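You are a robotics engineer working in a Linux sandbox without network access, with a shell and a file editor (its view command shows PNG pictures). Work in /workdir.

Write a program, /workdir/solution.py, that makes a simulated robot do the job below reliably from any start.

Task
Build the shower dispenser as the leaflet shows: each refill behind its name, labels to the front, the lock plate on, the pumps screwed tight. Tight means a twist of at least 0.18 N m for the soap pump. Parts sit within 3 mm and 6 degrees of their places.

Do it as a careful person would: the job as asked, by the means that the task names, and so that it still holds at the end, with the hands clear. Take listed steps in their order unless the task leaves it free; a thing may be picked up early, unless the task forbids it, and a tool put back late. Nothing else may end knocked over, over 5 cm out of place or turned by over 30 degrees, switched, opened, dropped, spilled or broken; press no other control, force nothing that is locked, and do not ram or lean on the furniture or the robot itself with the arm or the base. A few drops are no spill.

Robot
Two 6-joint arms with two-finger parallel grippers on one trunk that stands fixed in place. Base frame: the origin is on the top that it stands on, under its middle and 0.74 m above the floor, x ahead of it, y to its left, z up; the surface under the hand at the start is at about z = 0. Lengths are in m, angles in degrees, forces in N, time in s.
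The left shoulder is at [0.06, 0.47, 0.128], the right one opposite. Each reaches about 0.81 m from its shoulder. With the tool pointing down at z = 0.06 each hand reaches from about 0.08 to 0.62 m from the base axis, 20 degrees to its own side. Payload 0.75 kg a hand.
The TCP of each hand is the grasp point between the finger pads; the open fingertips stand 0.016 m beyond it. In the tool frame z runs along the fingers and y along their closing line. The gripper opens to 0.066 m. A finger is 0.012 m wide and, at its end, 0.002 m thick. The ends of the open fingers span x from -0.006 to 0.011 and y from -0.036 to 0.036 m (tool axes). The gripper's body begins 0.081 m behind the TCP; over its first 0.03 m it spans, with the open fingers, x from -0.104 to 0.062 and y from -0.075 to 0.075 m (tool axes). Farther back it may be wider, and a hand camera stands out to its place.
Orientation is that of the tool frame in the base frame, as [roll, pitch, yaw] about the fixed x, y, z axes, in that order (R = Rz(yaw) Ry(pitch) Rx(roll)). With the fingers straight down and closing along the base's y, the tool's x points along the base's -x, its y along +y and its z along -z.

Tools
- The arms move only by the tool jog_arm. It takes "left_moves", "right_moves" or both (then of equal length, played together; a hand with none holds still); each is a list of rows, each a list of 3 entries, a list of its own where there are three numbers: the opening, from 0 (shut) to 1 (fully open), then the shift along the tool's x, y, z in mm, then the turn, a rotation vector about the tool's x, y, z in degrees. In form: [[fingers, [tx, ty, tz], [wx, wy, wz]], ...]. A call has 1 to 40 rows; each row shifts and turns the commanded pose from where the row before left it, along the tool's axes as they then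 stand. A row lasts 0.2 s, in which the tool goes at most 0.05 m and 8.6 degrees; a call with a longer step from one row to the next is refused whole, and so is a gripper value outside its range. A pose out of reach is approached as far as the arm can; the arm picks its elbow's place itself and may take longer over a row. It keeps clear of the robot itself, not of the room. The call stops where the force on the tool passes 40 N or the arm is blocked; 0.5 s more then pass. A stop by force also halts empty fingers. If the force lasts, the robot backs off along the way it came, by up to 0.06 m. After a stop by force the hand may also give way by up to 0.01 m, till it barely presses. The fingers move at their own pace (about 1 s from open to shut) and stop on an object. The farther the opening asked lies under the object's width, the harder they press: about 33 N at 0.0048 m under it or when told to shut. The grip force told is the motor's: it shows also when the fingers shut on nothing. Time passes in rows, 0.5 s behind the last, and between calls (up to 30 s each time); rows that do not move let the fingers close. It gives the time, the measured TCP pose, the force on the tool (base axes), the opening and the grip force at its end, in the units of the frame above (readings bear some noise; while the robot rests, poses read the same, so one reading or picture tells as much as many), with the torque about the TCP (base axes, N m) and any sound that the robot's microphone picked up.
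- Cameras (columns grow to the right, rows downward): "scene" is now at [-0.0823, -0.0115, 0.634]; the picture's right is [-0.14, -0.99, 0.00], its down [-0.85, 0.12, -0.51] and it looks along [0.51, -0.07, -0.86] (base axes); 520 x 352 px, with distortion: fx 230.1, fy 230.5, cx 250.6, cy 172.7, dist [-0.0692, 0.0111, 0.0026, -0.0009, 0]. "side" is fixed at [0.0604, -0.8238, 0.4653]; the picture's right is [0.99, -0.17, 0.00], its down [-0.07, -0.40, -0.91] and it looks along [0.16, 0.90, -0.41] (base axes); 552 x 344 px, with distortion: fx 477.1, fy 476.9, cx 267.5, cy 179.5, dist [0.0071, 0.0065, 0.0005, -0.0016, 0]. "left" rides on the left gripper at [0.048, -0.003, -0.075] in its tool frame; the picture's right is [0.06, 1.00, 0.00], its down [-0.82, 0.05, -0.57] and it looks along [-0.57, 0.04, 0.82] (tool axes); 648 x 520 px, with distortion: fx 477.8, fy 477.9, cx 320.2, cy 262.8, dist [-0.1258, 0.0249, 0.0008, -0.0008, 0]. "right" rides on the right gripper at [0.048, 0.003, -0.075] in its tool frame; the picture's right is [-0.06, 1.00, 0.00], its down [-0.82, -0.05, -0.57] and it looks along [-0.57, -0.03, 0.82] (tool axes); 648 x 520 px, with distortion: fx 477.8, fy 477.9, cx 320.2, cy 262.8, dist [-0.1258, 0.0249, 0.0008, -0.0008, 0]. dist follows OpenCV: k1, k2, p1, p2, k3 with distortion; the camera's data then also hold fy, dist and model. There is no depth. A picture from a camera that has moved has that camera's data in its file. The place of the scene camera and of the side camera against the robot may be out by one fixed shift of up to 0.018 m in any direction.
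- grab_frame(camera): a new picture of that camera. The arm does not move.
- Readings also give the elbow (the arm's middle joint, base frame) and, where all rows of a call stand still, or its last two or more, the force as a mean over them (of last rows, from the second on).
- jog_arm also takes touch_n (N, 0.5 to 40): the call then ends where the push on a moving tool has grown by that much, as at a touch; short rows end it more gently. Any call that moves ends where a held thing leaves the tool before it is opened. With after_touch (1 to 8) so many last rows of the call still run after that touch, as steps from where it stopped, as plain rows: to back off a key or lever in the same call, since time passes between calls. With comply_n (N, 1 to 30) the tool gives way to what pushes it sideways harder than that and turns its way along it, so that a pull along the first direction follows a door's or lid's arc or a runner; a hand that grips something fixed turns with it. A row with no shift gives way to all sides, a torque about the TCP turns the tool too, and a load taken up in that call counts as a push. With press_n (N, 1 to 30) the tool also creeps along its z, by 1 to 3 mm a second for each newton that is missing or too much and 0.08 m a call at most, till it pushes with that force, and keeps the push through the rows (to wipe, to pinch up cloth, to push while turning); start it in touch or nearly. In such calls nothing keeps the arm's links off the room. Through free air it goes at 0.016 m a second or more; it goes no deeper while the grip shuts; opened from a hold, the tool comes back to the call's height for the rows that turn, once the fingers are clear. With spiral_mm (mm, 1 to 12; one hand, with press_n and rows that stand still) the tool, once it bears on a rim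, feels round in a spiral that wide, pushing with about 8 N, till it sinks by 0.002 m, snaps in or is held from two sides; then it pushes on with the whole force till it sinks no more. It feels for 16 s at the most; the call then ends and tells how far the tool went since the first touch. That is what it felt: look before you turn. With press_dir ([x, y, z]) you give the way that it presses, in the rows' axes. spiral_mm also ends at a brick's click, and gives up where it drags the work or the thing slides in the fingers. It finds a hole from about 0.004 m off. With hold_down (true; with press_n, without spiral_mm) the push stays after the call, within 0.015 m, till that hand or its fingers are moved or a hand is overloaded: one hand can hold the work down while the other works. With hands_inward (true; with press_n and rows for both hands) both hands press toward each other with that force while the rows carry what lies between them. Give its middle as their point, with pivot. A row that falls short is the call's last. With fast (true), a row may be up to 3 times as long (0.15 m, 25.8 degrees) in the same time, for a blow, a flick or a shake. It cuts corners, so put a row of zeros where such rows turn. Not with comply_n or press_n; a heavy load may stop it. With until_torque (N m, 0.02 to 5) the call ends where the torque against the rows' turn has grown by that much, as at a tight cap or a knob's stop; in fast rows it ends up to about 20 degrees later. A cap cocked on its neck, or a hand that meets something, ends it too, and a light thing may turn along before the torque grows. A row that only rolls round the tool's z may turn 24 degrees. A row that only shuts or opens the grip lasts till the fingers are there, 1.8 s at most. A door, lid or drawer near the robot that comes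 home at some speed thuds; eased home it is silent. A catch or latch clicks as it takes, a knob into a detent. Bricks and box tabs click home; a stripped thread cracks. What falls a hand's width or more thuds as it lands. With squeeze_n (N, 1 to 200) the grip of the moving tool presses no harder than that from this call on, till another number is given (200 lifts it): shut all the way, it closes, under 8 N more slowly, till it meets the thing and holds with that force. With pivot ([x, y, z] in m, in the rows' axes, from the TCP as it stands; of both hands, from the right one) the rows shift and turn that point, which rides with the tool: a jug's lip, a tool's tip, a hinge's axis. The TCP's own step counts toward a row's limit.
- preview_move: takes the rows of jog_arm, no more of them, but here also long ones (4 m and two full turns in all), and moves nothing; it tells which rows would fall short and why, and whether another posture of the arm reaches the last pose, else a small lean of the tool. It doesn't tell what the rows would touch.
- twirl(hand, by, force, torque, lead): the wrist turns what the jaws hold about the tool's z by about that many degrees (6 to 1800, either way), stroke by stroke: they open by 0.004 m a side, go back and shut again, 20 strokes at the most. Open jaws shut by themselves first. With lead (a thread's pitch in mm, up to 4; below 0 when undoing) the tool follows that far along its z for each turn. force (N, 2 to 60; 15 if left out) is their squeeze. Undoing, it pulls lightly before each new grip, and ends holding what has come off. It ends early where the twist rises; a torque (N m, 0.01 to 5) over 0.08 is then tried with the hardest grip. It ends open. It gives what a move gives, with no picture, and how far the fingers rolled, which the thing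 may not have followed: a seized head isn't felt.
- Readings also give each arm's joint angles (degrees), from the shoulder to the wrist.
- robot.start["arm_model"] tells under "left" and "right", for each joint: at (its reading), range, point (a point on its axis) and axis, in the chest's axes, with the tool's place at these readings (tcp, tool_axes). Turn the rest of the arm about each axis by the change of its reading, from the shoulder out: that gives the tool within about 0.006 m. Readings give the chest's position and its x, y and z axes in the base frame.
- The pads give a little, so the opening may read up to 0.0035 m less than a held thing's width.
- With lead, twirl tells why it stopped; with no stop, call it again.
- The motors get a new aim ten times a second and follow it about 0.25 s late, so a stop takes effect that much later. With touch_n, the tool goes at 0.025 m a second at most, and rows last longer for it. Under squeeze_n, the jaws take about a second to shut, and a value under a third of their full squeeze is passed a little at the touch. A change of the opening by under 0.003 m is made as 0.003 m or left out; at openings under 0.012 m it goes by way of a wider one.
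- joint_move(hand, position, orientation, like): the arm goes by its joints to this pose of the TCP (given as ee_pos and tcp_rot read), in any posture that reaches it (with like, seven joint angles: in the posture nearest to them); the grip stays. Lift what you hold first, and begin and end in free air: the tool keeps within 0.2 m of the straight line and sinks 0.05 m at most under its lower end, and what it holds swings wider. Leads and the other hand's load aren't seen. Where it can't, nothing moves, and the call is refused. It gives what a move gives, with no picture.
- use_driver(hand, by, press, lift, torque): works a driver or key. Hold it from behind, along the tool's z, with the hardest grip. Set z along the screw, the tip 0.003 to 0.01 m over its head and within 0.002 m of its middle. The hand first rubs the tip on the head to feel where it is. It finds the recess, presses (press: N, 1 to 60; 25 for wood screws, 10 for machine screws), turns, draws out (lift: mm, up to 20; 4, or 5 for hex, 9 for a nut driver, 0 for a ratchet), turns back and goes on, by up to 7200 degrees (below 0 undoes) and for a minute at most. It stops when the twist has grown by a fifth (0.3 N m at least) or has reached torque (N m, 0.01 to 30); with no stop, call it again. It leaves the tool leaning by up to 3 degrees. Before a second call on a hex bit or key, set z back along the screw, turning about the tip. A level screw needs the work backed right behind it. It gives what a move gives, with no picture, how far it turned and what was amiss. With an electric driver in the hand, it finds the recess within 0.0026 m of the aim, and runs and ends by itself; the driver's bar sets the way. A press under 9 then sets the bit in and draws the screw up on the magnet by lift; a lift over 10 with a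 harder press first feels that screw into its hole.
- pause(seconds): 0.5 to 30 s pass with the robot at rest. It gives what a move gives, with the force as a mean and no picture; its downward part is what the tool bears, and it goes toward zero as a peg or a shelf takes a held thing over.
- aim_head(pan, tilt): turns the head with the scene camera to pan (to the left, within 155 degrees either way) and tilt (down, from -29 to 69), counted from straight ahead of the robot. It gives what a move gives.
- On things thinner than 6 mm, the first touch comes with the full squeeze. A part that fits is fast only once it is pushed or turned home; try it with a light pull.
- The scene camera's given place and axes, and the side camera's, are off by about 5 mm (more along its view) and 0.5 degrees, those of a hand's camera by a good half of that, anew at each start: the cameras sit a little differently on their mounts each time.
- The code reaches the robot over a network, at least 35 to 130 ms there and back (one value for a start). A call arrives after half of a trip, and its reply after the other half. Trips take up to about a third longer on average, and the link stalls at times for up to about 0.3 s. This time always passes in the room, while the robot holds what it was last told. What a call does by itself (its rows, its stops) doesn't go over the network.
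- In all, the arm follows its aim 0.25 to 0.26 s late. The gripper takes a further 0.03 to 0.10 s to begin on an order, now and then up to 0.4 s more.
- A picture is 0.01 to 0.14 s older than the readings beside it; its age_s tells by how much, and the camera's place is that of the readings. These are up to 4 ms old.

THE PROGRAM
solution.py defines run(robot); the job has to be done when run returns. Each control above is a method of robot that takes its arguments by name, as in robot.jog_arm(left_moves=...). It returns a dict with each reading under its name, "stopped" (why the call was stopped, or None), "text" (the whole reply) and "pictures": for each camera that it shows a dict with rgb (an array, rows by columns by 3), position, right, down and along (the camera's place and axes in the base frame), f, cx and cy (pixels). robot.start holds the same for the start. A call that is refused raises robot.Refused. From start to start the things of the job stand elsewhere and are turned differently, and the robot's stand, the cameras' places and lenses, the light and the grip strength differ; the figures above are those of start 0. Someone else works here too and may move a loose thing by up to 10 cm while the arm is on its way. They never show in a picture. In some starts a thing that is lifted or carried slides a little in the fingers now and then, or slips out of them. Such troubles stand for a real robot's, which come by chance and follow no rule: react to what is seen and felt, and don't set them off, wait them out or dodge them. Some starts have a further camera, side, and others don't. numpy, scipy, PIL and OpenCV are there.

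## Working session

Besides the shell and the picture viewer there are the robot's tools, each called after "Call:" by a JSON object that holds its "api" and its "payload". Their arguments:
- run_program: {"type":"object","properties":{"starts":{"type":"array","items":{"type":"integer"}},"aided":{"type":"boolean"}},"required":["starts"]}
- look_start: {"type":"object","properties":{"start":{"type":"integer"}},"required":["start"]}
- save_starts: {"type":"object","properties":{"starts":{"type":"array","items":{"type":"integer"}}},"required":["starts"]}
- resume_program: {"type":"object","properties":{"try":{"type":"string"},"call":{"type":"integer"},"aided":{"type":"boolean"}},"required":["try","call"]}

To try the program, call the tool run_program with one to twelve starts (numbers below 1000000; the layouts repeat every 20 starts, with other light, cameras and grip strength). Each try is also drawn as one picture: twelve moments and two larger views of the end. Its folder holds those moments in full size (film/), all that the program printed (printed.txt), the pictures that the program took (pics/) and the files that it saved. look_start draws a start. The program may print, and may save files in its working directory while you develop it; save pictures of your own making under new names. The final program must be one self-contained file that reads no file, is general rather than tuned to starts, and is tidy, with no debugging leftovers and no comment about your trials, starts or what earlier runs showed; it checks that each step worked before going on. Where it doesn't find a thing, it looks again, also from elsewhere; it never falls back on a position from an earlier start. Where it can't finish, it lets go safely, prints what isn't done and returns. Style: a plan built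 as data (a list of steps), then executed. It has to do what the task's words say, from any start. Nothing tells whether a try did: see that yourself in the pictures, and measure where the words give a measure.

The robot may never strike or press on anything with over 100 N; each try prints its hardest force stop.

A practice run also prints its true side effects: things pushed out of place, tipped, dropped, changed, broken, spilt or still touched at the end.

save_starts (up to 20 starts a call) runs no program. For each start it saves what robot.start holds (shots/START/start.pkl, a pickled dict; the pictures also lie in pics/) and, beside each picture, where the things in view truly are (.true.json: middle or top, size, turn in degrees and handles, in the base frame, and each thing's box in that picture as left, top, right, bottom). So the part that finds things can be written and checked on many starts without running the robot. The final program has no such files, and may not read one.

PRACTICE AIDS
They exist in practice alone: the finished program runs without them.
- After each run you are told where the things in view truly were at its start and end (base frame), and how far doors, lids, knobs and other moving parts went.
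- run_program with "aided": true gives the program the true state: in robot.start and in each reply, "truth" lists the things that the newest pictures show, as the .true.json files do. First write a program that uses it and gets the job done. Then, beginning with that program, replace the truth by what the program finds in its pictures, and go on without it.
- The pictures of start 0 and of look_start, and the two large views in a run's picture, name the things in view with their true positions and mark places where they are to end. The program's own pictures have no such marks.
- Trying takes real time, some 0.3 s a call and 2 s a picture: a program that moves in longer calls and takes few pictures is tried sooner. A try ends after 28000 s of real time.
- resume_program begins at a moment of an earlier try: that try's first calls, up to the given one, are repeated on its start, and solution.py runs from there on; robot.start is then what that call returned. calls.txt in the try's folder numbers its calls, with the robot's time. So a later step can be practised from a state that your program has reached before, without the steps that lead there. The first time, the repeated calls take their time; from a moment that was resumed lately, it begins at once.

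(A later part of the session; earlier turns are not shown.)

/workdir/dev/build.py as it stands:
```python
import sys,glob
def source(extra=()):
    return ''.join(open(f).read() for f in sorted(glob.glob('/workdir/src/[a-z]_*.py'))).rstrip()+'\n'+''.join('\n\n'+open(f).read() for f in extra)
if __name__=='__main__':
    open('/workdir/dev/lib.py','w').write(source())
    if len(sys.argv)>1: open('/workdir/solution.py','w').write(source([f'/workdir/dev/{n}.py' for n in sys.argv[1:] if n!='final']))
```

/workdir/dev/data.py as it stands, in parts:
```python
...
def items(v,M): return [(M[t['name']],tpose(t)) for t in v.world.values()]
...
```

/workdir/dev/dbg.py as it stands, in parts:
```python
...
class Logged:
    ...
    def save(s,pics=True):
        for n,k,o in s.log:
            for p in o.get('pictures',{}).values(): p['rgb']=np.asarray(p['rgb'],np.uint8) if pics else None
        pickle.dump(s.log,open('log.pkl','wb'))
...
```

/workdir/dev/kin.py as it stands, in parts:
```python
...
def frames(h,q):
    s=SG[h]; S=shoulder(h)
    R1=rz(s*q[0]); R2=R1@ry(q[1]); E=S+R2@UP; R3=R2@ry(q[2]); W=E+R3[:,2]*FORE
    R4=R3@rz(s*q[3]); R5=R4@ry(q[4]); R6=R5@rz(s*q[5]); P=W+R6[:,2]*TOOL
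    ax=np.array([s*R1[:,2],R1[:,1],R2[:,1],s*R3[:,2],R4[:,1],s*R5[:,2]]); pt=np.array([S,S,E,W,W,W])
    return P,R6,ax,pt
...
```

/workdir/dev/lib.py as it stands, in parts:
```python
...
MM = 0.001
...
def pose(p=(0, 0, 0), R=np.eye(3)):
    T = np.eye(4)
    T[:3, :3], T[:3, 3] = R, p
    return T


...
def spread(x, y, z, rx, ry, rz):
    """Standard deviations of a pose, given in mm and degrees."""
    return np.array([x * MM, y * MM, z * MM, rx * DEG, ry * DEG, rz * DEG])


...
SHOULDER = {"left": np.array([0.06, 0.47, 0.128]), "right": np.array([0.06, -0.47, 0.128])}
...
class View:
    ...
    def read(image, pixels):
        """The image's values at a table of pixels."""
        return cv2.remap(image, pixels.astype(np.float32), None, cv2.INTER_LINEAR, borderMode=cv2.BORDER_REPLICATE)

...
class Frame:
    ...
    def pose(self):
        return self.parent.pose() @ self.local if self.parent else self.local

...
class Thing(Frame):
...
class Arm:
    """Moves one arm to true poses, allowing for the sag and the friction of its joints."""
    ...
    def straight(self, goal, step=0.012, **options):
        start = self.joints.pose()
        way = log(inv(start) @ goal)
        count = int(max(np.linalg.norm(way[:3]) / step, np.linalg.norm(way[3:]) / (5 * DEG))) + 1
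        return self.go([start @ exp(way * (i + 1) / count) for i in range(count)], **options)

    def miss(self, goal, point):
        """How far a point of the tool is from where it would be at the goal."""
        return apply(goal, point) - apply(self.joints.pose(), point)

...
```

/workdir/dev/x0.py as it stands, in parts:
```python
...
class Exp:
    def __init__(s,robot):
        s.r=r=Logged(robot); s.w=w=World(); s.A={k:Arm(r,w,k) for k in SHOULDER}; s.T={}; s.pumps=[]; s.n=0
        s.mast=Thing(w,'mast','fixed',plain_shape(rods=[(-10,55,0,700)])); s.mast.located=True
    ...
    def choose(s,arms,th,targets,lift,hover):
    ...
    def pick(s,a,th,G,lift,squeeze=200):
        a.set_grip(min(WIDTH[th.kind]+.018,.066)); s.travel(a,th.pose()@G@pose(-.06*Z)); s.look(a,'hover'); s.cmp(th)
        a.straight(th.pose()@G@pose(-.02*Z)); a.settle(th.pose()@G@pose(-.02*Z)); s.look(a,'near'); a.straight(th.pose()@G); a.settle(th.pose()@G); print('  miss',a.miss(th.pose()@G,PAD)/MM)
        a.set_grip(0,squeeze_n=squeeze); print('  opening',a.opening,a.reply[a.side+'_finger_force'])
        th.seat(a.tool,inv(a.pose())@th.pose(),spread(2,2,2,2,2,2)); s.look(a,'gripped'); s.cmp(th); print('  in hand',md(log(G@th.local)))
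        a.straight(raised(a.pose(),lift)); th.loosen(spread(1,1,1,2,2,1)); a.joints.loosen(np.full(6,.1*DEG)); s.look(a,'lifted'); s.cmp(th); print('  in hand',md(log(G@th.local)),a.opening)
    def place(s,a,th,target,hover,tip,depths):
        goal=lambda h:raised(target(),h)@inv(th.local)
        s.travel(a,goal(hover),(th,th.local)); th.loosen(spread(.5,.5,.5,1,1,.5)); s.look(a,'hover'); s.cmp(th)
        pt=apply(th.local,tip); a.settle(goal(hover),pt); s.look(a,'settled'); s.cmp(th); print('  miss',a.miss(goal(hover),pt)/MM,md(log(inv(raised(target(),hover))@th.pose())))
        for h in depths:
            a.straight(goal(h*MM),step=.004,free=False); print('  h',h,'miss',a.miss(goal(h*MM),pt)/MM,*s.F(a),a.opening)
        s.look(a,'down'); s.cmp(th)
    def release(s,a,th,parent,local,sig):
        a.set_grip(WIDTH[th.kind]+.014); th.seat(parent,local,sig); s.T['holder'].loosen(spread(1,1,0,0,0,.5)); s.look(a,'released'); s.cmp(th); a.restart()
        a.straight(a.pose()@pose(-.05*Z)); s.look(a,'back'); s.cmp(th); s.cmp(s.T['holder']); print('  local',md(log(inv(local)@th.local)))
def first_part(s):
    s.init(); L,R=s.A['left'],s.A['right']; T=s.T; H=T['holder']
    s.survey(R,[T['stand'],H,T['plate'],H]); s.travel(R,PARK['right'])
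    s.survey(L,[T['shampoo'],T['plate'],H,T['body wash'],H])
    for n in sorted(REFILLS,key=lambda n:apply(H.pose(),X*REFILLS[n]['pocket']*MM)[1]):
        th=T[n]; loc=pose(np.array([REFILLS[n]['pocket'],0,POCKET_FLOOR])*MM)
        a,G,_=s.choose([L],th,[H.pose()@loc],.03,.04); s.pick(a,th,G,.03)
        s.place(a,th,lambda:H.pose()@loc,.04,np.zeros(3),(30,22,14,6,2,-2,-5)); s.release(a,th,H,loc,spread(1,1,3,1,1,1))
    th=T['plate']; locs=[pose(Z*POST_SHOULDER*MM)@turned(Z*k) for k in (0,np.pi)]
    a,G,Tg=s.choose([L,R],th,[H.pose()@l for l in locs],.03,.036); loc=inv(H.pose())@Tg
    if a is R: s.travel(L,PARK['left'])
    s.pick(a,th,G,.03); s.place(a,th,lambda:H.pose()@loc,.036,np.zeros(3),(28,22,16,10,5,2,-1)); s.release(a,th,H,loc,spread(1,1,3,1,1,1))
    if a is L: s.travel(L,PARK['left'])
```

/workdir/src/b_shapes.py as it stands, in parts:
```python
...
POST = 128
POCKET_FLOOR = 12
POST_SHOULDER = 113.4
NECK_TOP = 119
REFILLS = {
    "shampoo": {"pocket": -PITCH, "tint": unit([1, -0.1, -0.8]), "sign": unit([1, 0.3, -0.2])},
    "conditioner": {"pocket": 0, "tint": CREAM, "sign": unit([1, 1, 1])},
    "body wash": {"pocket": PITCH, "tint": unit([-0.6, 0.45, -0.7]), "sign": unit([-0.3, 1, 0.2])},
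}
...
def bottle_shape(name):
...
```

```bash
cd /workdir; head -c 13000 runs/008_start5/printed.txt | cut -c1-170
```

```text
fingers 0.9403687196051884
fingers 0.8260910658895227
#7 look right pump stand lock pl 212 0.77 1 | soap pu 93 0.71 3 | soap pu 86 0.68 2 | pump st 65 0.85 2 | soap pu 29 0.85 2! | dispens 71 0.93 1 | shampoo 21 0.97 2!
#9 look right dispenser holder dispens 217 0.78 1 | lock pl 89 0.88 0 | shampoo 77 0.79 1
#11 look right lock plate lock pl 169 0.86 0 | body wa 120 0.85 1 | dispens 69 0.95 0
#13 look right dispenser holder dispens 249 0.73 0 | lock pl 87 0.87 0 | shampoo 69 0.89 1
#16 look left shampoo refill shampoo 127 0.93 3 | lock pl 121 0.99 1 | body wa 55 0.74 0 | conditi 64 0.92 0 | dispens 98 0.78 1
#18 look left lock plate dispens 155 0.85 1 | lock pl 152 0.98 0 | soap pu 94 0.34 2! | soap pu 92 0.47 1! | soap pu 86 0.91 0 | pump st 74 0.68 0
#20 look left dispenser holder dispens 189 0.96 1
#24 look left body wash refill lock pl 191 0.67 1 | body wa 124 0.69 3 | dispens 104 0.87 1
#26 look left dispenser holder dispens 254 0.95 3 | lock pl 49 0.83 1
choose shampoo refill left cost 0.06 tilt 10 [-46.65  -4.66 124.43  -9.78  69.46 -42.69] [ -70.38   38.9    56.36   -7.81   79.04 -140.18]
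#31 look left hover shampoo 77 0.84 2 | conditi 69 0.95 1 | dispens 20 0.96 0!
     shampoo refill true [216. 250.  60.] 0.0 0 est-true [ 0.06 -0.02 -0.07] yaw 0.3 tilt 0.0
#33 look left near shampoo 88 0.73 1 | conditi 30 0.97 0!
  miss [-0.4  -0.31  0.34]
  opening 0.0475 28.9
#36 look left gripped shampoo 76 0.76 0
     shampoo refill true [216. 250.  60.] 0.0 0 est-true [ 0.4  -0.52  0.25] yaw -0.1 tilt 0.1
  in hand [ 0.32 -0.02  1.15  0.04 -0.17 -0.19]
#38 look left lifted shampoo 76 0.76 0 | conditi 23 1.00 0!
     shampoo refill true [215. 249.  87.] 0.0 0 est-true [0.06 0.26 0.95] yaw -0.5 tilt 0.3
  in hand [ 0.29  0.07  1.2   0.08 -0.17 -0.35] 0.0475
#42 look left hover dispens 92 0.96 1 | shampoo 76 0.77 0 | lock pl 46 0.86 0
     shampoo refill true [214. -70. 109.] 72.0 0 est-true [ 0.   -0.44  0.94] yaw 72.0 tilt 0.3
#44 look left settled dispens 91 0.93 0 | shampoo 76 0.77 0 | lock pl 45 0.87 0
     shampoo refill true [215. -72. 110.] 72.0 1 est-true [-0.05 -0.69  1.09] yaw 71.8 tilt 0.4
  miss [ 0.57 -0.79  0.89] [ 0.58  0.7  -0.94  0.33 -0.21  0.25]
  h 30 miss [-0.34  0.68  0.41] [ 3.  -7.5 -0.5] [ 0.16 -0.02  0.08] 0.0475
  h 22 miss [-0.04  0.51 -0.89] [ 2.4 -7.1 -0.9] [ 0.07  0.07 -0.03] 0.0475
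  h 14 miss [-0.48  1.26 -1.23] [ 2.2 -8.5  0.1] [0.16 0.03 0.06] 0.0475
  h 6 miss [-0.14  0.25  3.26] [ 1.3 -3.6  0.7] [0.07 0.05 0.09] 0.0475
  h 2 miss [ 0.14  0.08 -0.48] [-4.8 10.7 -4.1] [-0.12  0.03  0.08] 0.0475
  h -2 miss [-0.37  1.56 -4.27] [ 3.4 -5.1  8.8] [ 0.37  0.27 -0.1 ] 0.0475
  h -5 miss [-0.46  1.75 -7.2 ] [ 2.  -2.6 11.9] [ 0.39  0.34 -0.18] 0.0475
#52 look left down dispens 93 0.76 1 | shampoo 66 0.68 4 | lock pl 21 0.86 1!
     shampoo refill true [215. -74.  74.] 72.0 0 est-true [ 0.44 -0.25  0.45] yaw 71.6 tilt 0.4
#54 look left released dispens 101 0.72 0 | shampoo 74 0.64 1 | lock pl 21 0.87 0!
     shampoo refill true [216. -74.  74.] 72.0 0 est-true [-0.76  0.39  0.52] yaw 71.9 tilt 0.4
#56 look left back dispens 176 0.87 0 | shampoo 76 0.83 3 | lock pl 42 0.83 1
     shampoo refill true [216. -74.  74.] 72.0 0 est-true [-0.52  0.33  0.22] yaw 71.8 tilt 0.2
     dispenser holder true [240.   3.  70.] 72.0 0 est-true [ 0.47 -0.04  0.01] yaw 71.6 tilt 0.0
  local [-0.39 -0.6   2.21 -0.11 -0.21  0.24]
choose conditioner refill left cost 0.00 tilt 0 [-39.68 -20.59 139.19  -1.83  63.74  36.12] [ -67.25   30.64   70.11   -1.68   81.48 -138.07]
#61 look left hover dispens 211 0.85 1 | conditi 83 0.90 2
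     conditioner refill true [215. 331.  60.] -75.0 0 est-true [0.16 0.05 0.09] yaw -75.0 tilt 0.0
#65 look left near dispens 111 0.79 1 | conditi 112 0.79 1
  miss [-0.53  0.26  1.34]
  opening 0.0475 29.0
#70 look left gripped conditi 100 0.82 0 | dispens 64 0.68 1
     conditioner refill true [215. 331.  60.] -75.0 0 est-true [ 0.83 -0.23  0.31] yaw -75.0 tilt 0.1
  in hand [-0.42  0.23  1.1   0.12 -0.28  0.07]
#72 look left lifted dispens 128 0.86 0 | conditi 100 0.81 0
     conditioner refill true [214. 332.  90.] -75.0 0 est-true [0.57 0.21 0.83] yaw -74.8 tilt 0.4
  in hand [-0.46  0.23  1.13  0.12 -0.27  0.05] 0.0475
#76 look left hover dispens 46 0.88 0 | conditi 101 0.81 24 | lock pl 23 1.00 0!
     conditioner refill true [245.  -7. 106.] 72.0 0 est-true [-0.37 -0.54  1.31] yaw 71.8 tilt 0.5
#78 look left settled dispens 58 0.84 0 | conditi 101 0.81 2 | lock pl 34 0.85 0
     conditioner refill true [241.   3. 110.] 71.0 0 est-true [-0.17  0.24  0.77] yaw 71.7 tilt 0.4
  miss [-0.11 -0.75  1.18] [ 0.71  0.14 -1.24  0.35 -0.06  0.07]
  h 30 miss [-1.1   0.11 -3.16] [  4.8 -10.2  -1.3] [ 0.09  0.1  -0.06] 0.0475
  h 22 miss [-1.78  2.14 -5.16] [ 1.1 -0.6  0.7] [ 0.13  0.06 -0.1 ] 0.0475
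  h 14 miss [ -1.17   3.26 -11.96] [ 1.9 -2.  12.3] [ 0.31  0.27 -0.06] 0.0475
  h 6 miss [ -1.23   3.65 -19.89] [-0.5  3.2 16. ] [ 0.41  0.31 -0.06] 0.0475
  h 2 miss [ -1.55   4.88 -23.67] [-1.9  6.9 17.1] [ 0.41  0.41 -0.06] 0.0475
  h -2 miss [ -1.8    6.07 -27.47] [-1.2  5.6 20.8] [ 0.37  0.4  -0.07] 0.0475
  h -5 miss [ -1.67   6.67 -30.31] [-0.8  3.3 24. ] [ 0.38  0.37 -0.1 ] 0.0475
#86 look left down dispens 62 0.93 0 | conditi 100 0.31 7!
     conditioner refill true [241.   1.  97.] 71.0 0 est-true [ 0.22 -1.77  0.09] yaw 71.5 tilt 2.4
#88 look left released dispens 88 0.70 5 | conditi 94 0.80 2
     conditioner refill true [241.   3.  74.] 72.0 0 est-true [-0.41 -0.11  0.22] yaw 71.6 tilt 0.1
#90 look left back dispens 144 0.82 1 | conditi 96 0.88 1 | lock pl 31 0.94 0
     conditioner refill true [241.   3.  74.] 72.0 0 est-true [-0.39 -0.23  0.23] yaw 71.6 tilt 0.1
     dispenser holder true [240.   3.  70.] 72.0 0 est-true [ 0.08 -1.29  0.01] yaw 71.6 tilt 0.0
  local [ 1.09 -0.14  2.22  0.02  0.08  0.06]
choose body wash refill left cost 0.06 tilt 10 [-96.56 -10.13 130.13  -2.07  52.31   4.62] [ -63.89   24.53   80.85    5.39   84.25 -136.1 ]
#95 look left hover lock pl 147 0.67 2 | body wa 91 0.70 2 | pump st 36 0.93 1
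     body wash refill true [ 14. 170.  60.] -100.0 0 est-true [ 0.06  0.12 -0.07] yaw -100.0 tilt 0.0
#98 look left near lock pl 127 0.70 1 | body wa 97 0.58 1
  miss [-0.42  0.45  0.41]
  opening 0.0475 28.5
#101 look left gripped body wa 86 0.71 0 | lock pl 55 0.71 0
     body wash refill true [ 14. 170.  60.] -100.0 0 est-true [ 0.07 -0.03  0.31] yaw -99.8 tilt 0.4
  in hand [-0.74  0.03  1.55 -0.12 -0.52  0.31]
#103 look left lifted body wa 86 0.74 0 | lock pl 77 0.74 1
     body wash refill true [ 14. 171.  88.] -100.0 0 est-true [ 0.42 -0.29  0.41] yaw -100.0 tilt 0.2
  in hand [-1.02  0.13  1.53 -0.08 -0.37  0.29] 0.0475
#107 look left hover body wa 86 0.63 26
     body wash refill true [266.  78. 109.] 71.0 0 est-true [0.54 1.21 0.75] yaw 71.5 tilt 0.8
#110 look left settled body wa 86 0.65 2
     body wash refill true [266.  77. 110.] 71.0 0 est-true [0.04 0.73 0.25] yaw 71.8 tilt 0.5
  miss [-0.57 -0.63  1.78] [ 0.78 -0.34 -1.78  0.15 -0.46  0.24]
  h 30 miss [ 1.85  0.86 -0.35] [ 3.5 -6.1 -1.2] [ 0.14 -0.01 -0.02] 0.0475
  h 22 miss [ 0.66  0.23 -3.58] [0.  0.7 2.7] [0.2  0.08 0.02] 0.0475
  h 14 miss [-0.98 -0.87 -1.98] [0.1 0.9 1.4] [0.23 0.02 0.05] 0.0475
  h 6 miss [-0.05 -0.91 -1.35] [0.8 1.1 2.1] [0.19 0.01 0.06] 0.0475
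  h 2 miss [-0.88 -0.64 -1.23] [1.2 1.4 0.5] [ 0.2   0.11 -0.05] 0.0475
  h -2 miss [-0.9  -0.38 -4.04] [ 3.1 -1.6  9.6] [0.19 0.13 0.08] 0.0475
  h -5 miss [-0.9  -0.38 -7.04] [ 0.3  2.  10.2] [0.15 0.03 0.08] 0.0475
#118 look left down dispens 29 0.86 0! | body wa 84 0.51 2
     body wash refill true [266.  78.  74.] 71.0 0 est-true [0.46 0.8  0.39] yaw 72.0 tilt 0.4
#120 look left released dispens 33 0.80 0 | body wa 92 0.51 4
     body wash refill true [266.  78.  74.] 72.0 0 est-true [ 0.61  1.08 -0.04] yaw 71.7 tilt 0.1
#122 look left back dispens 60 0.89 1 | body wa 100 0.54 3
     body wash refill true [266.  78.  74.] 72.0 0 est-true [ 0.61  1.21 -0.38] yaw 71.7 tilt 0.2
     dispenser holder true [240.   3.  70.] 72.0 0 est-true [ 0.52 -0.48 -0.01] yaw 71.5 tilt 0.0
  local [ 1.11 -0.59  1.59 -0.13 -0.1   0.2 ]
choose lock plate left cost 0.76 tilt 20 [ -81.7    16.62  110.84   -8.53   35.36 -162.27] [ -61.43   19.88   84.87  -17.99   64.55 -126.03]
#127 look left hover lock pl 131 0.64 1
     lock plate true [101.  18.  19.] -93.0 0 est-true [-0.52 -0.7   0.02] yaw -93.3 tilt 0.0
#129 look left near lock pl 98 0.72 5
  miss [-0.57 -0.14 -0.31]
  opening 0.0413 28.7
#137 look left gripped lock pl 68 0.66 1
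     lock plate true [101.  17.  19.] -93.0 0 est-true [0.2  0.3  1.07] yaw -93.1 tilt 0.5
  in hand [ 1.42 -0.24  1.12 -0.28 -0.48  0.22]
#139 look left lifted lock pl 68 0.66 0
     lock plate true [102.  19.  48.] -93.0 0 est-true [ 0.21 -0.08  0.89] yaw -92.9 tilt 1.3
  in hand [ 1.41 -0.11  1.18  1.12 -0.51  0.27] 0.0413
#143 look left hover dispens 24 0.67 4! | lock pl 68 0.68 0
     lock plate true [241.   3. 152.] -109.0 1 est-true [ 0.14 -0.07  0.61] yaw -109.1 tilt 0.2
#145 look left settled dispens 27 0.93 0! | lock pl 68 0.68 0
     lock plate true [241.   3. 152.] -109.0 1 est-true [-0.41 -0.75  0.75] yaw -108.6 tilt 0.1
  miss [-0.37  0.16 -0.38] [ 0.04  0.4   0.38  0.13 -0.09 -0.07]
  h 28 miss [-0.6   0.74  0.9 ] [ 0.5 -0.9  1.1] [0.11 0.1  0.06] 0.0413
  h 22 miss [-0.57  1.54 -3.01] [ 2.1 -2.6  8.2] [0.29 0.07 0.07] 0.0413
  h 16 miss [-0.51  1.49 -8.92] [ 1.4  3.  13.3] [0.25 0.1  0.01] 0.0413
  h 10 miss [ -0.56   1.55 -14.84] [-0.6  6.3 16.2] [0.19 0.13 0.04] 0.0413
  h 5 miss [ -0.48   1.58 -19.81] [-3.7 12.6 18. ] [-0.01  0.03  0.07] 0.0413
  h 2 miss [-0.48  2.15 -3.63] [-0.2  1.6  5.3] [0.12 0.13 0.  ] 0.0416
  h -1 miss [-0.47  2.35 -6.53] [ 1.   0.5 10.6] [0.28 0.1  0.05] 0.0416
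#153 look left down dispens 26 0.99 0! | lock pl 59 0.32 8! | conditi 43 0.68 2
     lock plate true [241.   2. 124.] -108.0 2 est-true [-0.08 -0.91 -2.7 ] yaw -108.4 tilt 0.2
#155 look left released dispens 71 0.66 1 | lock pl 71 0.82 1 | conditi 57 0.85 3 | body wa 22 0.29 1!
     lock plate true [241.   2. 117.] -108.0 0 est-true [-0.04  0.07  0.29] yaw -108.3 tilt 0.6
#157 look left back dispens 73 0.96 3 | body wa 69 0.45 2! | lock pl 104 0.67 2 | conditi 64 0.89 1
     lock plate true [241.   2. 117.] -108.0 0 est-true [-0.1  -0.11  0.62] yaw -108.3 tilt 0.5
     dispenser holder true [240.   3.  70.] 72.0 0 est-true [ 0.17 -0.78 -0.03] yaw 71.6 tilt 0.0
  local [ 0.09  0.81  1.25  0.41 -0.29  0.11]
choose soap pump right cost 0.00 tilt 0 [ 85.57 -17.47 131.78   0.35  62.47  16.99] [ 69.65  13.52  85.86  -0.95  78.65 -63.93]
#161 look right hover dispens 186 0.78 0 | pump st 80 0.85 1 | soap pu 80 0.70 0 | shampoo 30 0.92 0! | lock pl 44 0.90 2
     soap pump true [  80. -233.   70.] 6.0 2 est-true [-0.63 -0.11  0.31] yaw 6.3 tilt 1.9
#163 look right near dispens 146 0.80 0 | soap pu 80 0.64 0 | pump st 64 0.89 1 | shampoo 22 0.88 0!
  miss [-0.32 -0.42  0.33]
  opening 0.03 28.9
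#167 look right gripped dispens 83 0.79 1 | soap pu 60 0.55 1 | pump st 55 0.85 1
     soap pump true [  80. -233.   70.] 8.0 2 est-true [0.09 0.35 0.52] yaw 8.7 tilt 2.3
  in hand [-0.31  0.82  1.2   0.28  0.46  2.5 ]
#169 look right lifted dispens 114 0.67 0 | pump st 88 0.87 2 | soap pu 77 0.53 0 | shampoo 47 0.91 1 | soap pu 33 0.86 3 | lock pl 29 0.97 0!
     soap pump true [  79. -234.  145.] 8.0 3 est-true [0.31 1.03 0.42] yaw 8.3 tilt 2.7
  in hand [-0.59  0.99  1.07  0.31  0.6   2.57] 0.03
#173 look right hover dispens 78 0.53 3 | shampoo 49 0.82 1 | lock pl 75 0.77 1 | soap pu 77 0.60 0 | conditi 28 0.92 1!
     soap pump true [223. -76. 202.] 71.0 1 est-true [-0.41  0.02  0.44] yaw 71.7 tilt 0.3
#174 look right settled dispens 65 0.57 1 | shampoo 49 0.85 0 | lock pl 74 0.83 1 | soap pu 77 0.60 0 | conditi 28 0.91 2!
     soap pump true [223. -76. 202.] 71.0 1 est-true [-0.51  0.22  0.41] yaw 71.7 tilt 0.2
  miss [-0.61 -0.02  0.65] [ 0.04 -0.71 -0.73  0.22  0.25 -0.17]
  h 76 miss [-0.28 -0.88  0.92] [3.7 9.2 3.1] [-0.05  0.05 -0.06] 0.03
  h 68 miss [ 0.2  -1.23  1.42] [2.8 9.  2.6] [-0.04  0.06 -0.01] 0.03
  h 50 miss [ 0.58 -0.31  1.52] [3.3 8.7 2.7] [-0.07  0.01 -0.03] 0.03
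  h 30 miss [-0.06 -0.69 -0.46] [0.5 0.9 2.6] [-0.04  0.13  0.07] 0.03
  h 15 miss [-0.32 -0.98 -0.76] [1.4 0.2 3. ] [-0.09  0.1   0.02] 0.03
  h 10 miss [ 0.06 -0.35 -0.06] [1.3 0.8 2.3] [-0.08  0.1   0.09] 0.03
  h 6 miss [ 0.16 -0.38 -0.37] [0.7 1.5 3.3] [-0.07  0.09  0.04] 0.03
  h 3 miss [ 0.03 -0.8  -1.26] [-0.4  1.5  1.1] [-0.07  0.08 -0.08] 0.03
  h 0 miss [-0.31 -1.38 -0.85] [-0.3  1.1  1.5] [-0.05  0.05 -0.07] 0.03
  h -3 miss [-0.59 -1.56 -1.26] [-0.1  0.3  3.2] [-0.04  0.06 -0.09] 0.03
  h -6 miss [-0.29 -0.6  -0.87] [0.  0.2 3. ] [-0.11  0.11 -0.02] 0.03
#186 look right down dispens 60 0.38 3! | soap pu 61 0.45 0! | lock pl 38 0.65 2
     soap pump true [223. -75. 113.] 72.0 1 est-true [-0.91  0.33  0.52] yaw 71.9 tilt 0.3
#188 look right released dispens 53 0.45 5! | soap pu 74 0
```

View /workdir/runs/008_start5/film.png

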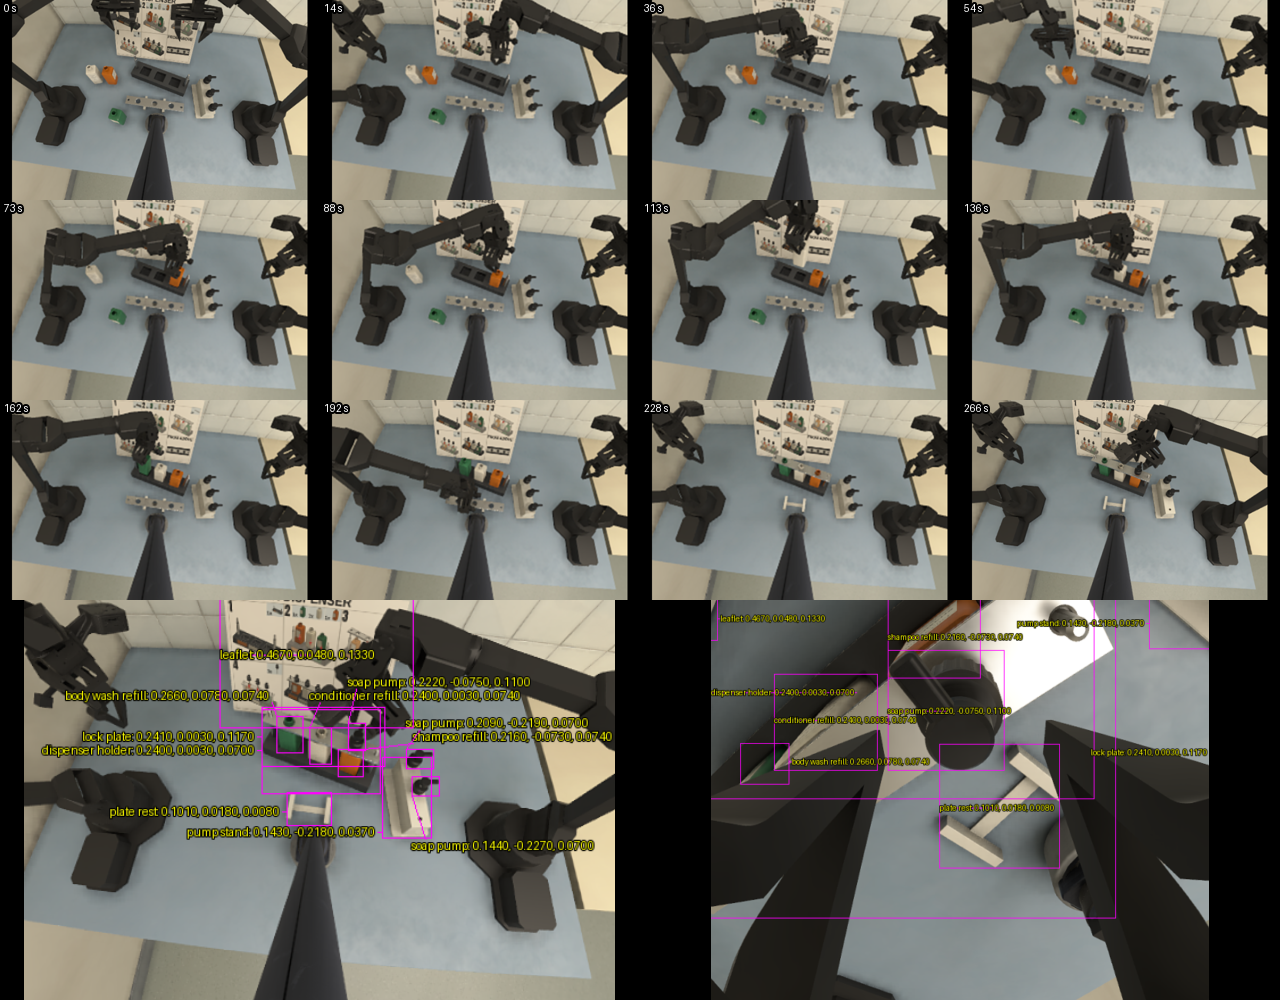

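```bash
cd /workdir; sed -i 's/POCKET_FLOOR = 12/POCKET_FLOOR = 14/; s/POST_SHOULDER = 113.4/POST_SHOULDER = 113.6/' src/b_shapes.py
python - <<'E'
p='/workdir/dev/x0.py'; s=open(p).read()
s=s.replace('''        for h in depths:
            a.straight(goal(h*MM),step=.004,free=False); print('  h',h,'miss',a.miss(goal(h*MM),pt)/MM,*s.F(a),a.opening)
''','''        entry=depths; trim=np.zeros(3); stuck=0
        for i in range(40):
            h=-a.miss(goal(0),pt)[2]; free=h>entry+.006; step=.004 if h>entry-.006 else .008
            if h<entry-.03 and h>.025: step=.015
            a.straight(pose(trim)@goal(h-step-.002*stuck),step=.004,free=free); m=a.miss(goal(0),pt)
            if not free: trim=np.clip(trim+.6*m*(1,1,0),-.004,.004)
            stuck=stuck+1 if h+m[2]<.001 else 0
            print('  h %.1f'%(-m[2]/MM),'miss',m[:2]/MM,'trim',trim[:2]/MM,stuck,*s.F(a))
            if stuck>=(1 if -m[2]<.003 else 4): break
''').replace('(30,22,14,6,2,-2,-5)','.026').replace('(28,22,16,10,5,2,-1)','.026')
s=s.replace('''def first_part''','''    def dump(s,name):
        F=s.w.frames
        pickle.dump(dict(P=s.w.covariance,fr=[(F.index(f.parent) if f.parent else None,f.local,getattr(f,'offsets',None),getattr(f,'name',None),getattr(f,'kind',None)) for f in F],arms={k:(a.aim,a.sag,a.sense,a.grip,a.mount) for k,a in s.A.items()}),open(name,'wb')); print('dumped at',len(s.r.log)-1)
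    def load(s,name):
        D=pickle.load(open(name,'rb')); w=s.w
        for par,loc,off,n,kind in D['fr'][len(w.frames):]:
            th=Thing(w,n,kind,{'holder':holder_shape,'plate':plate_shape,'pump':pump_shape,'stand':stand_shape}.get(kind,lambda:bottle_shape(n[:-7]))()); th.located=True
            if kind=='pump': s.pumps.append(th)
            else: s.T[n[:-7] if kind=='bottle' else kind]=th
        for f,(par,loc,off,n,kind) in zip(w.frames,D['fr']):
            f.parent=None if par is None else w.frames[par]; f.local=loc
            if off is not None: f.offsets=off
        w.covariance=D['P']
        for k,a in s.A.items(): a.aim,a.sag,a.sense,a.grip,a.mount=D['arms'][k]
def first_part''')
s=s.replace("s.A={k:Arm(r,w,k) for k in SHOULDER}","r.start.setdefault('pictures',{}); [r.start['pictures'].setdefault(k,dict(position=[0,0,0],right=X,down=Y,along=Z)) for k in SHOULDER]; s.A={k:Arm(r,w,k) for k in SHOULDER}")
open(p,'w').write(s)
E
cat > dev/e6.py <<'E'
def run(robot):
    s=Exp(robot)
    try:
        first_part(s); R=s.A['right']; H=s.T['holder']; s.dump('a.pkl')
        b=min([s.T[n] for n in REFILLS],key=lambda t:t.pose()[1,3]); th=s.pumps[0]; loc=pose(Z*.038)
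        a,G,Tg=s.choose([R],th,[b.pose()@loc],.075,.093)
        s.pick(a,th,G,.075); s.place(a,th,lambda:b.pose()@loc,.093,np.zeros(3),.081); s.dump('b.pkl')
        s.release(a,th,b,loc,spread(1,1,5,2,2,3)); s.dump('c.pkl')
    except Exception: traceback.print_exc(file=__import__('sys').stdout)
    finally: s.r.save()
E
python dev/build.py dbg x0 e6
```

```text
(no output)
```

Call:
{"api": "run_program", "payload": {"starts": [5], "aided": true}}

```text
start 5: the program ran to its end; ended at 281 s after 201 calls; force stops 0; side effects: none; picture: runs/009_start5/film.png
truly, at the start (base frame, m): dispenser holder middle [0.24, 0.003, 0.07], turned 72.0 degrees; shampoo refill middle [0.216, 0.25, 0.06], turned 0.0 degrees; conditioner refill middle [0.215, 0.331, 0.06], turned -75.0 degrees; body wash refill middle [0.014, 0.17, 0.06], turned -100.0 degrees; lock plate middle [0.101, 0.018, 0.019], turned -93.0 degrees; soap pump middle [0.08, -0.233, 0.07], turned 6.0 degrees; soap pump middle [0.143, -0.226, 0.07], turned 6.0 degrees; soap pump middle [0.209, -0.219, 0.07], turned 6.0 degrees; leaflet middle [0.467, 0.048, 0.133], turned -93.0 degrees; pump stand middle [0.143, -0.218, 0.037], turned -84.0 degrees; plate rest middle [0.101, 0.018, 0.008], turned -93.0 degrees
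truly, at the end (base frame, m): dispenser holder middle [0.24, 0.004, 0.07], turned 72.0 degrees; shampoo refill middle [0.216, -0.072, 0.074], turned 72.0 degrees; conditioner refill middle [0.24, 0.004, 0.074], turned 72.0 degrees; body wash refill middle [0.265, 0.08, 0.074], turned 72.0 degrees; lock plate middle [0.086, 0.034, 0.019], turned -100.0 degrees; soap pump middle [0.222, -0.074, 0.11], turned 71.0 degrees; soap pump middle [0.144, -0.227, 0.07], turned 7.0 degrees; soap pump middle [0.209, -0.219, 0.07], turned 7.0 degrees; pump stand middle [0.144, -0.218, 0.037], turned -83.0 degrees; plate rest middle [0.099, 0.018, 0.008], turned -95.0 degrees; leaflet middle [0.467, 0.048, 0.133], turned -93.0 degrees
ns 64 0.33 6! | lock pl 78 0.32 6! | shampoo 52 0.89 1 | conditi 30 0.95 1! | soap pu 76 0.63 1
     soap pump true [222. -73. 202.] 72.0 1 est-true [-0.14  0.49  0.31] yaw 72.0 tilt 0.7
#180 look right settled dispens 65 0.49 1! | shampoo 54 0.88 0 | lock pl 77 0.37 8! | soap pu 77 0.61 0 | conditi 26 0.96 0!
     soap pump true [223. -74. 202.] 71.0 1 est-true [-0.51  0.17  0.47] yaw 71.6 tilt 0.5
  miss [-0.92 -0.15  0.72] [ 0.4  -0.82 -0.73  0.53  0.06 -0.13]
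  h 88.7 miss [-1.08 -0.  ] trim [0. 0.] 0 [3.8 8.3 2.2] [-0.05  0.08  0.08]
  h 84.4 miss [ 0.05 -0.73] trim [0. 0.] 0 [4.1 8.4 3.3] [-0.11 -0.04  0.09]
  h 80.0 miss [ 0.44 -0.7 ] trim [ 0.26 -0.42] 0 [3.4 7.4 3.9] [-0.13 -0.03  0.07]
  h 76.5 miss [ 0.42 -1.11] trim [ 0.51 -1.09] 0 [1.8 9.3 2.7] [-0.09 -0.05 -0.08]
  h 72.8 miss [ 0.34 -0.16] trim [ 0.72 -1.18] 0 [3.6 8.5 2.4] [-0.1  -0.02 -0.03]
  h 64.8 miss [-0.06  0.54] trim [ 0.68 -0.86] 0 [2.4 8.1 2. ] [-0.05 -0.02 -0.05]
  h 58.2 miss [1.04 0.02] trim [ 1.31 -0.85] 0 [0.8 1.6 2.1] [-0.07 -0.03 -0.07]
  h 52.1 miss [-0.07  0.18] trim [ 1.26 -0.74] 0 [-0.4  1.4  3.2] [-0.1   0.09 -0.09]
  h 45.2 miss [-0.96  0.64] trim [ 0.69 -0.36] 0 [-0.1  0.6  2.8] [-0.06  0.07 -0.1 ]
  h 30.0 miss [-1.07  0.4 ] trim [ 0.05 -0.12] 0 [0.9 2.  1.8] [-0.05  0.09  0.02]
  h 17.8 miss [-1.38 -0.65] trim [-0.78 -0.51] 0 [0.  0.5 2.8] [-0.07  0.09  0.05]
  h 12.3 miss [-0.42 -0.89] trim [-1.03 -1.04] 0 [1.5 0.1 3.3] [-0.06  0.07  0.09]
  h 6.3 miss [0.38 0.65] trim [-0.81 -0.65] 0 [1.2 0.7 2.3] [-0.04  0.06  0.04]
  h 1.6 miss [0.82 0.59] trim [-0.31 -0.3 ] 0 [0.7 0.8 2.9] [-0.03  0.07  0.03]
  h -0.7 miss [ 0.38 -0.23] trim [-0.08 -0.43] 0 [ 1.  -0.7  9.5] [-0.38  0.32  0.09]
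  h -0.8 miss [-0.28 -0.73] trim [-0.25 -0.87] 1 [ 1.1 -0.3 12.6] [-0.38  0.3   0.04]
#197 look right down dispens 62 0.33 5! | soap pu 59 0.53 1 | lock pl 30 0.25 5!
     soap pump true [222. -74. 110.] 71.0 0 est-true [-0.64  1.2   0.23] yaw 71.5 tilt 0.7
dumped at 197
#199 look right released dispens 51 0.40 4! | soap pu 68 0.56 1 | lock pl 35 0.25 5!
     soap pump true [222. -74. 110.] 71.0 0 est-true [-1.14  0.66 -0.08] yaw 70.9 tilt 0.7
#201 look right back dispens 66 0.56 6 | shampoo 20 0.80 1! | soap pu 77 0.65 2 | lock pl 46 0.26 1!
     soap pump true [222. -74. 110.] 71.0 0 est-true [-1.27  0.79 -0.05] yaw 70.8 tilt 0.5
     dispenser holder true [240.   4.  70.] 72.0 0 est-true [ 1.06  0.47 -0.08] yaw 71.3 tilt 0.0
  local [-0.43  1.35 -0.28  0.51  0.22 -0.69]
dumped at 201
```

```bash
cd /workdir; grep -E "^  h |dumped|choose|STOP" runs/009_start5/printed.txt | cut -c1-120; tail -5 runs/009_start5/calls.txt
```

```text
choose shampoo refill left cost 0.06 tilt 10 [-46.66  -4.66 124.45  -9.79  69.46 -42.6 ] [ -70.39   38.87   56.02   -7.7
  h 37.1 miss [ 0.75 -0.18] trim [0. 0.] 0 [ 1.5 -2.8 -1.9] [0.05 0.03 0.09]
  h 27.8 miss [-0.56 -0.71] trim [0. 0.] 0 [  4.6 -14.7   0.1] [0.1  0.1  0.06]
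  h 27.1 miss [-1.08  0.79] trim [-0.65  0.47] 1 [ 3.1 -8.3  0. ] [ 0.1   0.03 -0.1 ]
  h 19.7 miss [ 0.12 -0.03] trim [-0.58  0.45] 0 [  4.6 -13.1  -0.1] [ 0.08  0.01 -0.04]
  h 13.4 miss [-0.11 -0.03] trim [-0.64  0.43] 0 [ 3.7 -9.4 -0.6] [ 0.11 -0.01  0.01]
  h 8.7 miss [-0.16  0.27] trim [-0.73  0.59] 0 [ 4.2 -9.7 -0.2] [0.16 0.04 0.01]
  h 1.7 miss [-0.06  0.34] trim [-0.77  0.8 ] 0 [ 0.4 -0.9  1.3] [0.11 0.13 0.08]
  h 0.2 miss [-0.41  1.48] trim [-1.02  1.69] 0 [ 1.7 -3.7  8.9] [ 0.45  0.29 -0.04]
  h 0.3 miss [-0.31  1.83] trim [-1.2   2.78] 1 [ 3.5 -7.2 10.7] [0.39 0.24 0.01]
choose conditioner refill left cost 0.00 tilt 0 [-39.66 -20.6  139.18  -1.85  63.77  36.26] [ -67.26   30.58   69.81   -
  h 34.6 miss [-0.81  0.18] trim [0. 0.] 0 [  5.9 -12.   -0.7] [ 0.11  0.1  -0.11]
  h 33.5 miss [0.94 0.94] trim [0. 0.] 0 [ 1.2 -2.2  0.2] [ 0.18  0.02 -0.09]
  h 30.3 miss [0.85 1.22] trim [0. 0.] 0 [ 0.6 -4.2  0.7] [0.12 0.1  0.03]
  h 27.7 miss [ 1.76 -0.33] trim [ 1.06 -0.2 ] 0 [-3.3  6.3 -2.1] [-0.09 -0.06  0.1 ]
  h 26.0 miss [-1.95 -1.5 ] trim [-0.11 -1.09] 0 [-1.9  3.  -0.6] [ 0.09  0.12 -0.08]
  h 22.8 miss [-0.38 -0.03] trim [-0.34 -1.11] 0 [-3.3  7.5 -3.2] [-0.13 -0.16 -0.11]
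  h 19.8 miss [-0.46  0.35] trim [-0.61 -0.9 ] 0 [ 1.4 -2.3  0.6] [ 0.11  0.07 -0.04]
  h 15.3 miss [-0.32  1.24] trim [-0.8  -0.15] 0 [1.  0.3 0.5] [ 0.14  0.08 -0.02]
  h 10.8 miss [-0.35  0.88] trim [-1.01  0.38] 0 [0.6 1.  0.9] [ 0.12  0.07 -0.09]
  h 5.0 miss [-0.08  0.7 ] trim [-1.06  0.79] 0 [ 1.1 -0.8 -0.3] [ 0.1   0.02 -0.02]
  h 0.8 miss [0.34 0.48] trim [-0.86  1.08] 0 [ 1.3 -1.7  5. ] [ 0.28  0.1  -0.01]
  h 0.8 miss [0.35 0.68] trim [-0.65  1.49] 1 [ 2.4 -3.7 11.4] [ 0.38  0.35 -0.13]
choose body wash refill left cost 0.06 tilt 10 [-96.64 -10.1  130.1   -1.92  52.33   4.3 ] [ -63.9    24.4    80.67    5
  h 35.7 miss [-0.25 -0.11] trim [0. 0.] 0 [0.3 0.3 0.5] [ 0.12  0.1  -0.07]
  h 28.7 miss [-0.41 -0.34] trim [0. 0.] 0 [ 4.2 -8.5 -1.5] [ 0.09  0.09 -0.12]
  h 26.2 miss [-0.18 -0.36] trim [-0.11 -0.21] 0 [ 4.1 -6.9 -0.5] [ 0.05  0.09 -0.05]
  h 22.3 miss [-0.08 -0.28] trim [-0.15 -0.38] 0 [0.8 2.9 0.7] [-0.04  0.05 -0.08]
  h 19.3 miss [-0.08 -0.38] trim [-0.2  -0.61] 0 [0.5 0.5 0.3] [ 0.08  0.12 -0.05]
  h 12.1 miss [-0.66 -0.31] trim [-0.6 -0.8] 0 [0.1 0.4 0.4] [ 0.08  0.11 -0.1 ]
  h 5.4 miss [-0.04 -0.55] trim [-0.62 -1.13] 0 [0.2 0.5 1.7] [ 0.21 -0.03  0.02]
  h 0.2 miss [ 0.28 -0.85] trim [-0.46 -1.64] 0 [-0.8  0.6  6.3] [0.07 0.05 0.04]
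  h 0.2 miss [ 0.38 -0.85] trim [-0.23 -2.15] 1 [-0.8  3.4 11.9] [ 0.11  0.26 -0.1 ]
choose lock plate left cost 0.77 tilt 20 [ -81.69   16.65  110.81   -8.49   35.36 -162.34] [ -61.4    19.85   84.86  -17
  # 146 jog_arm STOP stopped in row 5 (left hand): the held thing left the tool; the commanded pose is now the measured 
  h 30.6 miss [-0.18  1.1 ] trim [0. 0.] 0 [ 4.3 -8.   1.6] [0.11 0.02 0.03]
  h 26.5 miss [1.06 0.23] trim [0.64 0.14] 0 [ 4.4 -7.9  0.5] [ 0.13  0.01 -0.02]
  h 22.8 miss [0.52 0.11] trim [0.95 0.2 ] 0 [ 0.  -0.9  1.9] [ 0.04  0.12 -0.01]
  h 22.3 miss [0.31 0.52] trim [1.14 0.51] 1 [ 0.8 -0.4  4.8] [ 0.06  0.03 -0.02]
  h 22.5 miss [0.1  1.46] trim [1.2  1.39] 2 [ 1.  -1.7  8.1] [-0.02  0.11  0.04]
  h 22.5 miss [0.17 1.92] trim [1.3  2.54] 3 [ 1.2 -3.4 11.2] [0.04 0.08 0.03]
  h 22.3 miss [0.29 0.99] trim [1.48 3.13] 4 [ 1.3 -2.9 11.5] [-0.09 -0.03  0.03]
dumped at 163
choose soap pump right cost 0.00 tilt 0 [ 85.59 -17.48 131.79   0.32  62.45  17.02] [ 69.77  14.14  86.52  -1.02  77.44 
  h 88.7 miss [-1.08 -0.  ] trim [0. 0.] 0 [3.8 8.3 2.2] [-0.05  0.08  0.08]
  h 84.4 miss [ 0.05 -0.73] trim [0. 0.] 0 [4.1 8.4 3.3] [-0.11 -0.04  0.09]
  h 80.0 miss [ 0.44 -0.7 ] trim [ 0.26 -0.42] 0 [3.4 7.4 3.9] [-0.13 -0.03  0.07]
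  h 76.5 miss [ 0.42 -1.11] trim [ 0.51 -1.09] 0 [1.8 9.3 2.7] [-0.09 -0.05 -0.08]
  h 72.8 miss [ 0.34 -0.16] trim [ 0.72 -1.18] 0 [3.6 8.5 2.4] [-0.1  -0.02 -0.03]
  h 64.8 miss [-0.06  0.54] trim [ 0.68 -0.86] 0 [2.4 8.1 2. ] [-0.05 -0.02 -0.05]
  h 58.2 miss [1.04 0.02] trim [ 1.31 -0.85] 0 [0.8 1.6 2.1] [-0.07 -0.03 -0.07]
  h 52.1 miss [-0.07  0.18] trim [ 1.26 -0.74] 0 [-0.4  1.4  3.2] [-0.1   0.09 -0.09]
  h 45.2 miss [-0.96  0.64] trim [ 0.69 -0.36] 0 [-0.1  0.6  2.8] [-0.06  0.07 -0.1 ]
  h 30.0 miss [-1.07  0.4 ] trim [ 0.05 -0.12] 0 [0.9 2.  1.8] [-0.05  0.09  0.02]
  h 17.8 miss [-1.38 -0.65] trim [-0.78 -0.51] 0 [0.  0.5 2.8] [-0.07  0.09  0.05]
  h 12.3 miss [-0.42 -0.89] trim [-1.03 -1.04] 0 [1.5 0.1 3.3] [-0.06  0.07  0.09]
  h 6.3 miss [0.38 0.65] trim [-0.81 -0.65] 0 [1.2 0.7 2.3] [-0.04  0.06  0.04]
  h 1.6 miss [0.82 0.59] trim [-0.31 -0.3 ] 0 [0.7 0.8 2.9] [-0.03  0.07  0.03]
  h -0.7 miss [ 0.38 -0.23] trim [-0.08 -0.43] 0 [ 1.  -0.7  9.5] [-0.38  0.32  0.09]
  h -0.8 miss [-0.28 -0.73] trim [-0.25 -0.87] 1 [ 1.1 -0.3 12.6] [-0.38  0.3   0.04]
dumped at 197
dumped at 201
197 277.5 s grab_frame
198 279.0 s jog_arm
199 279.1 s grab_frame
200 281.2 s jog_arm
201 281.4 s grab_frame
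```

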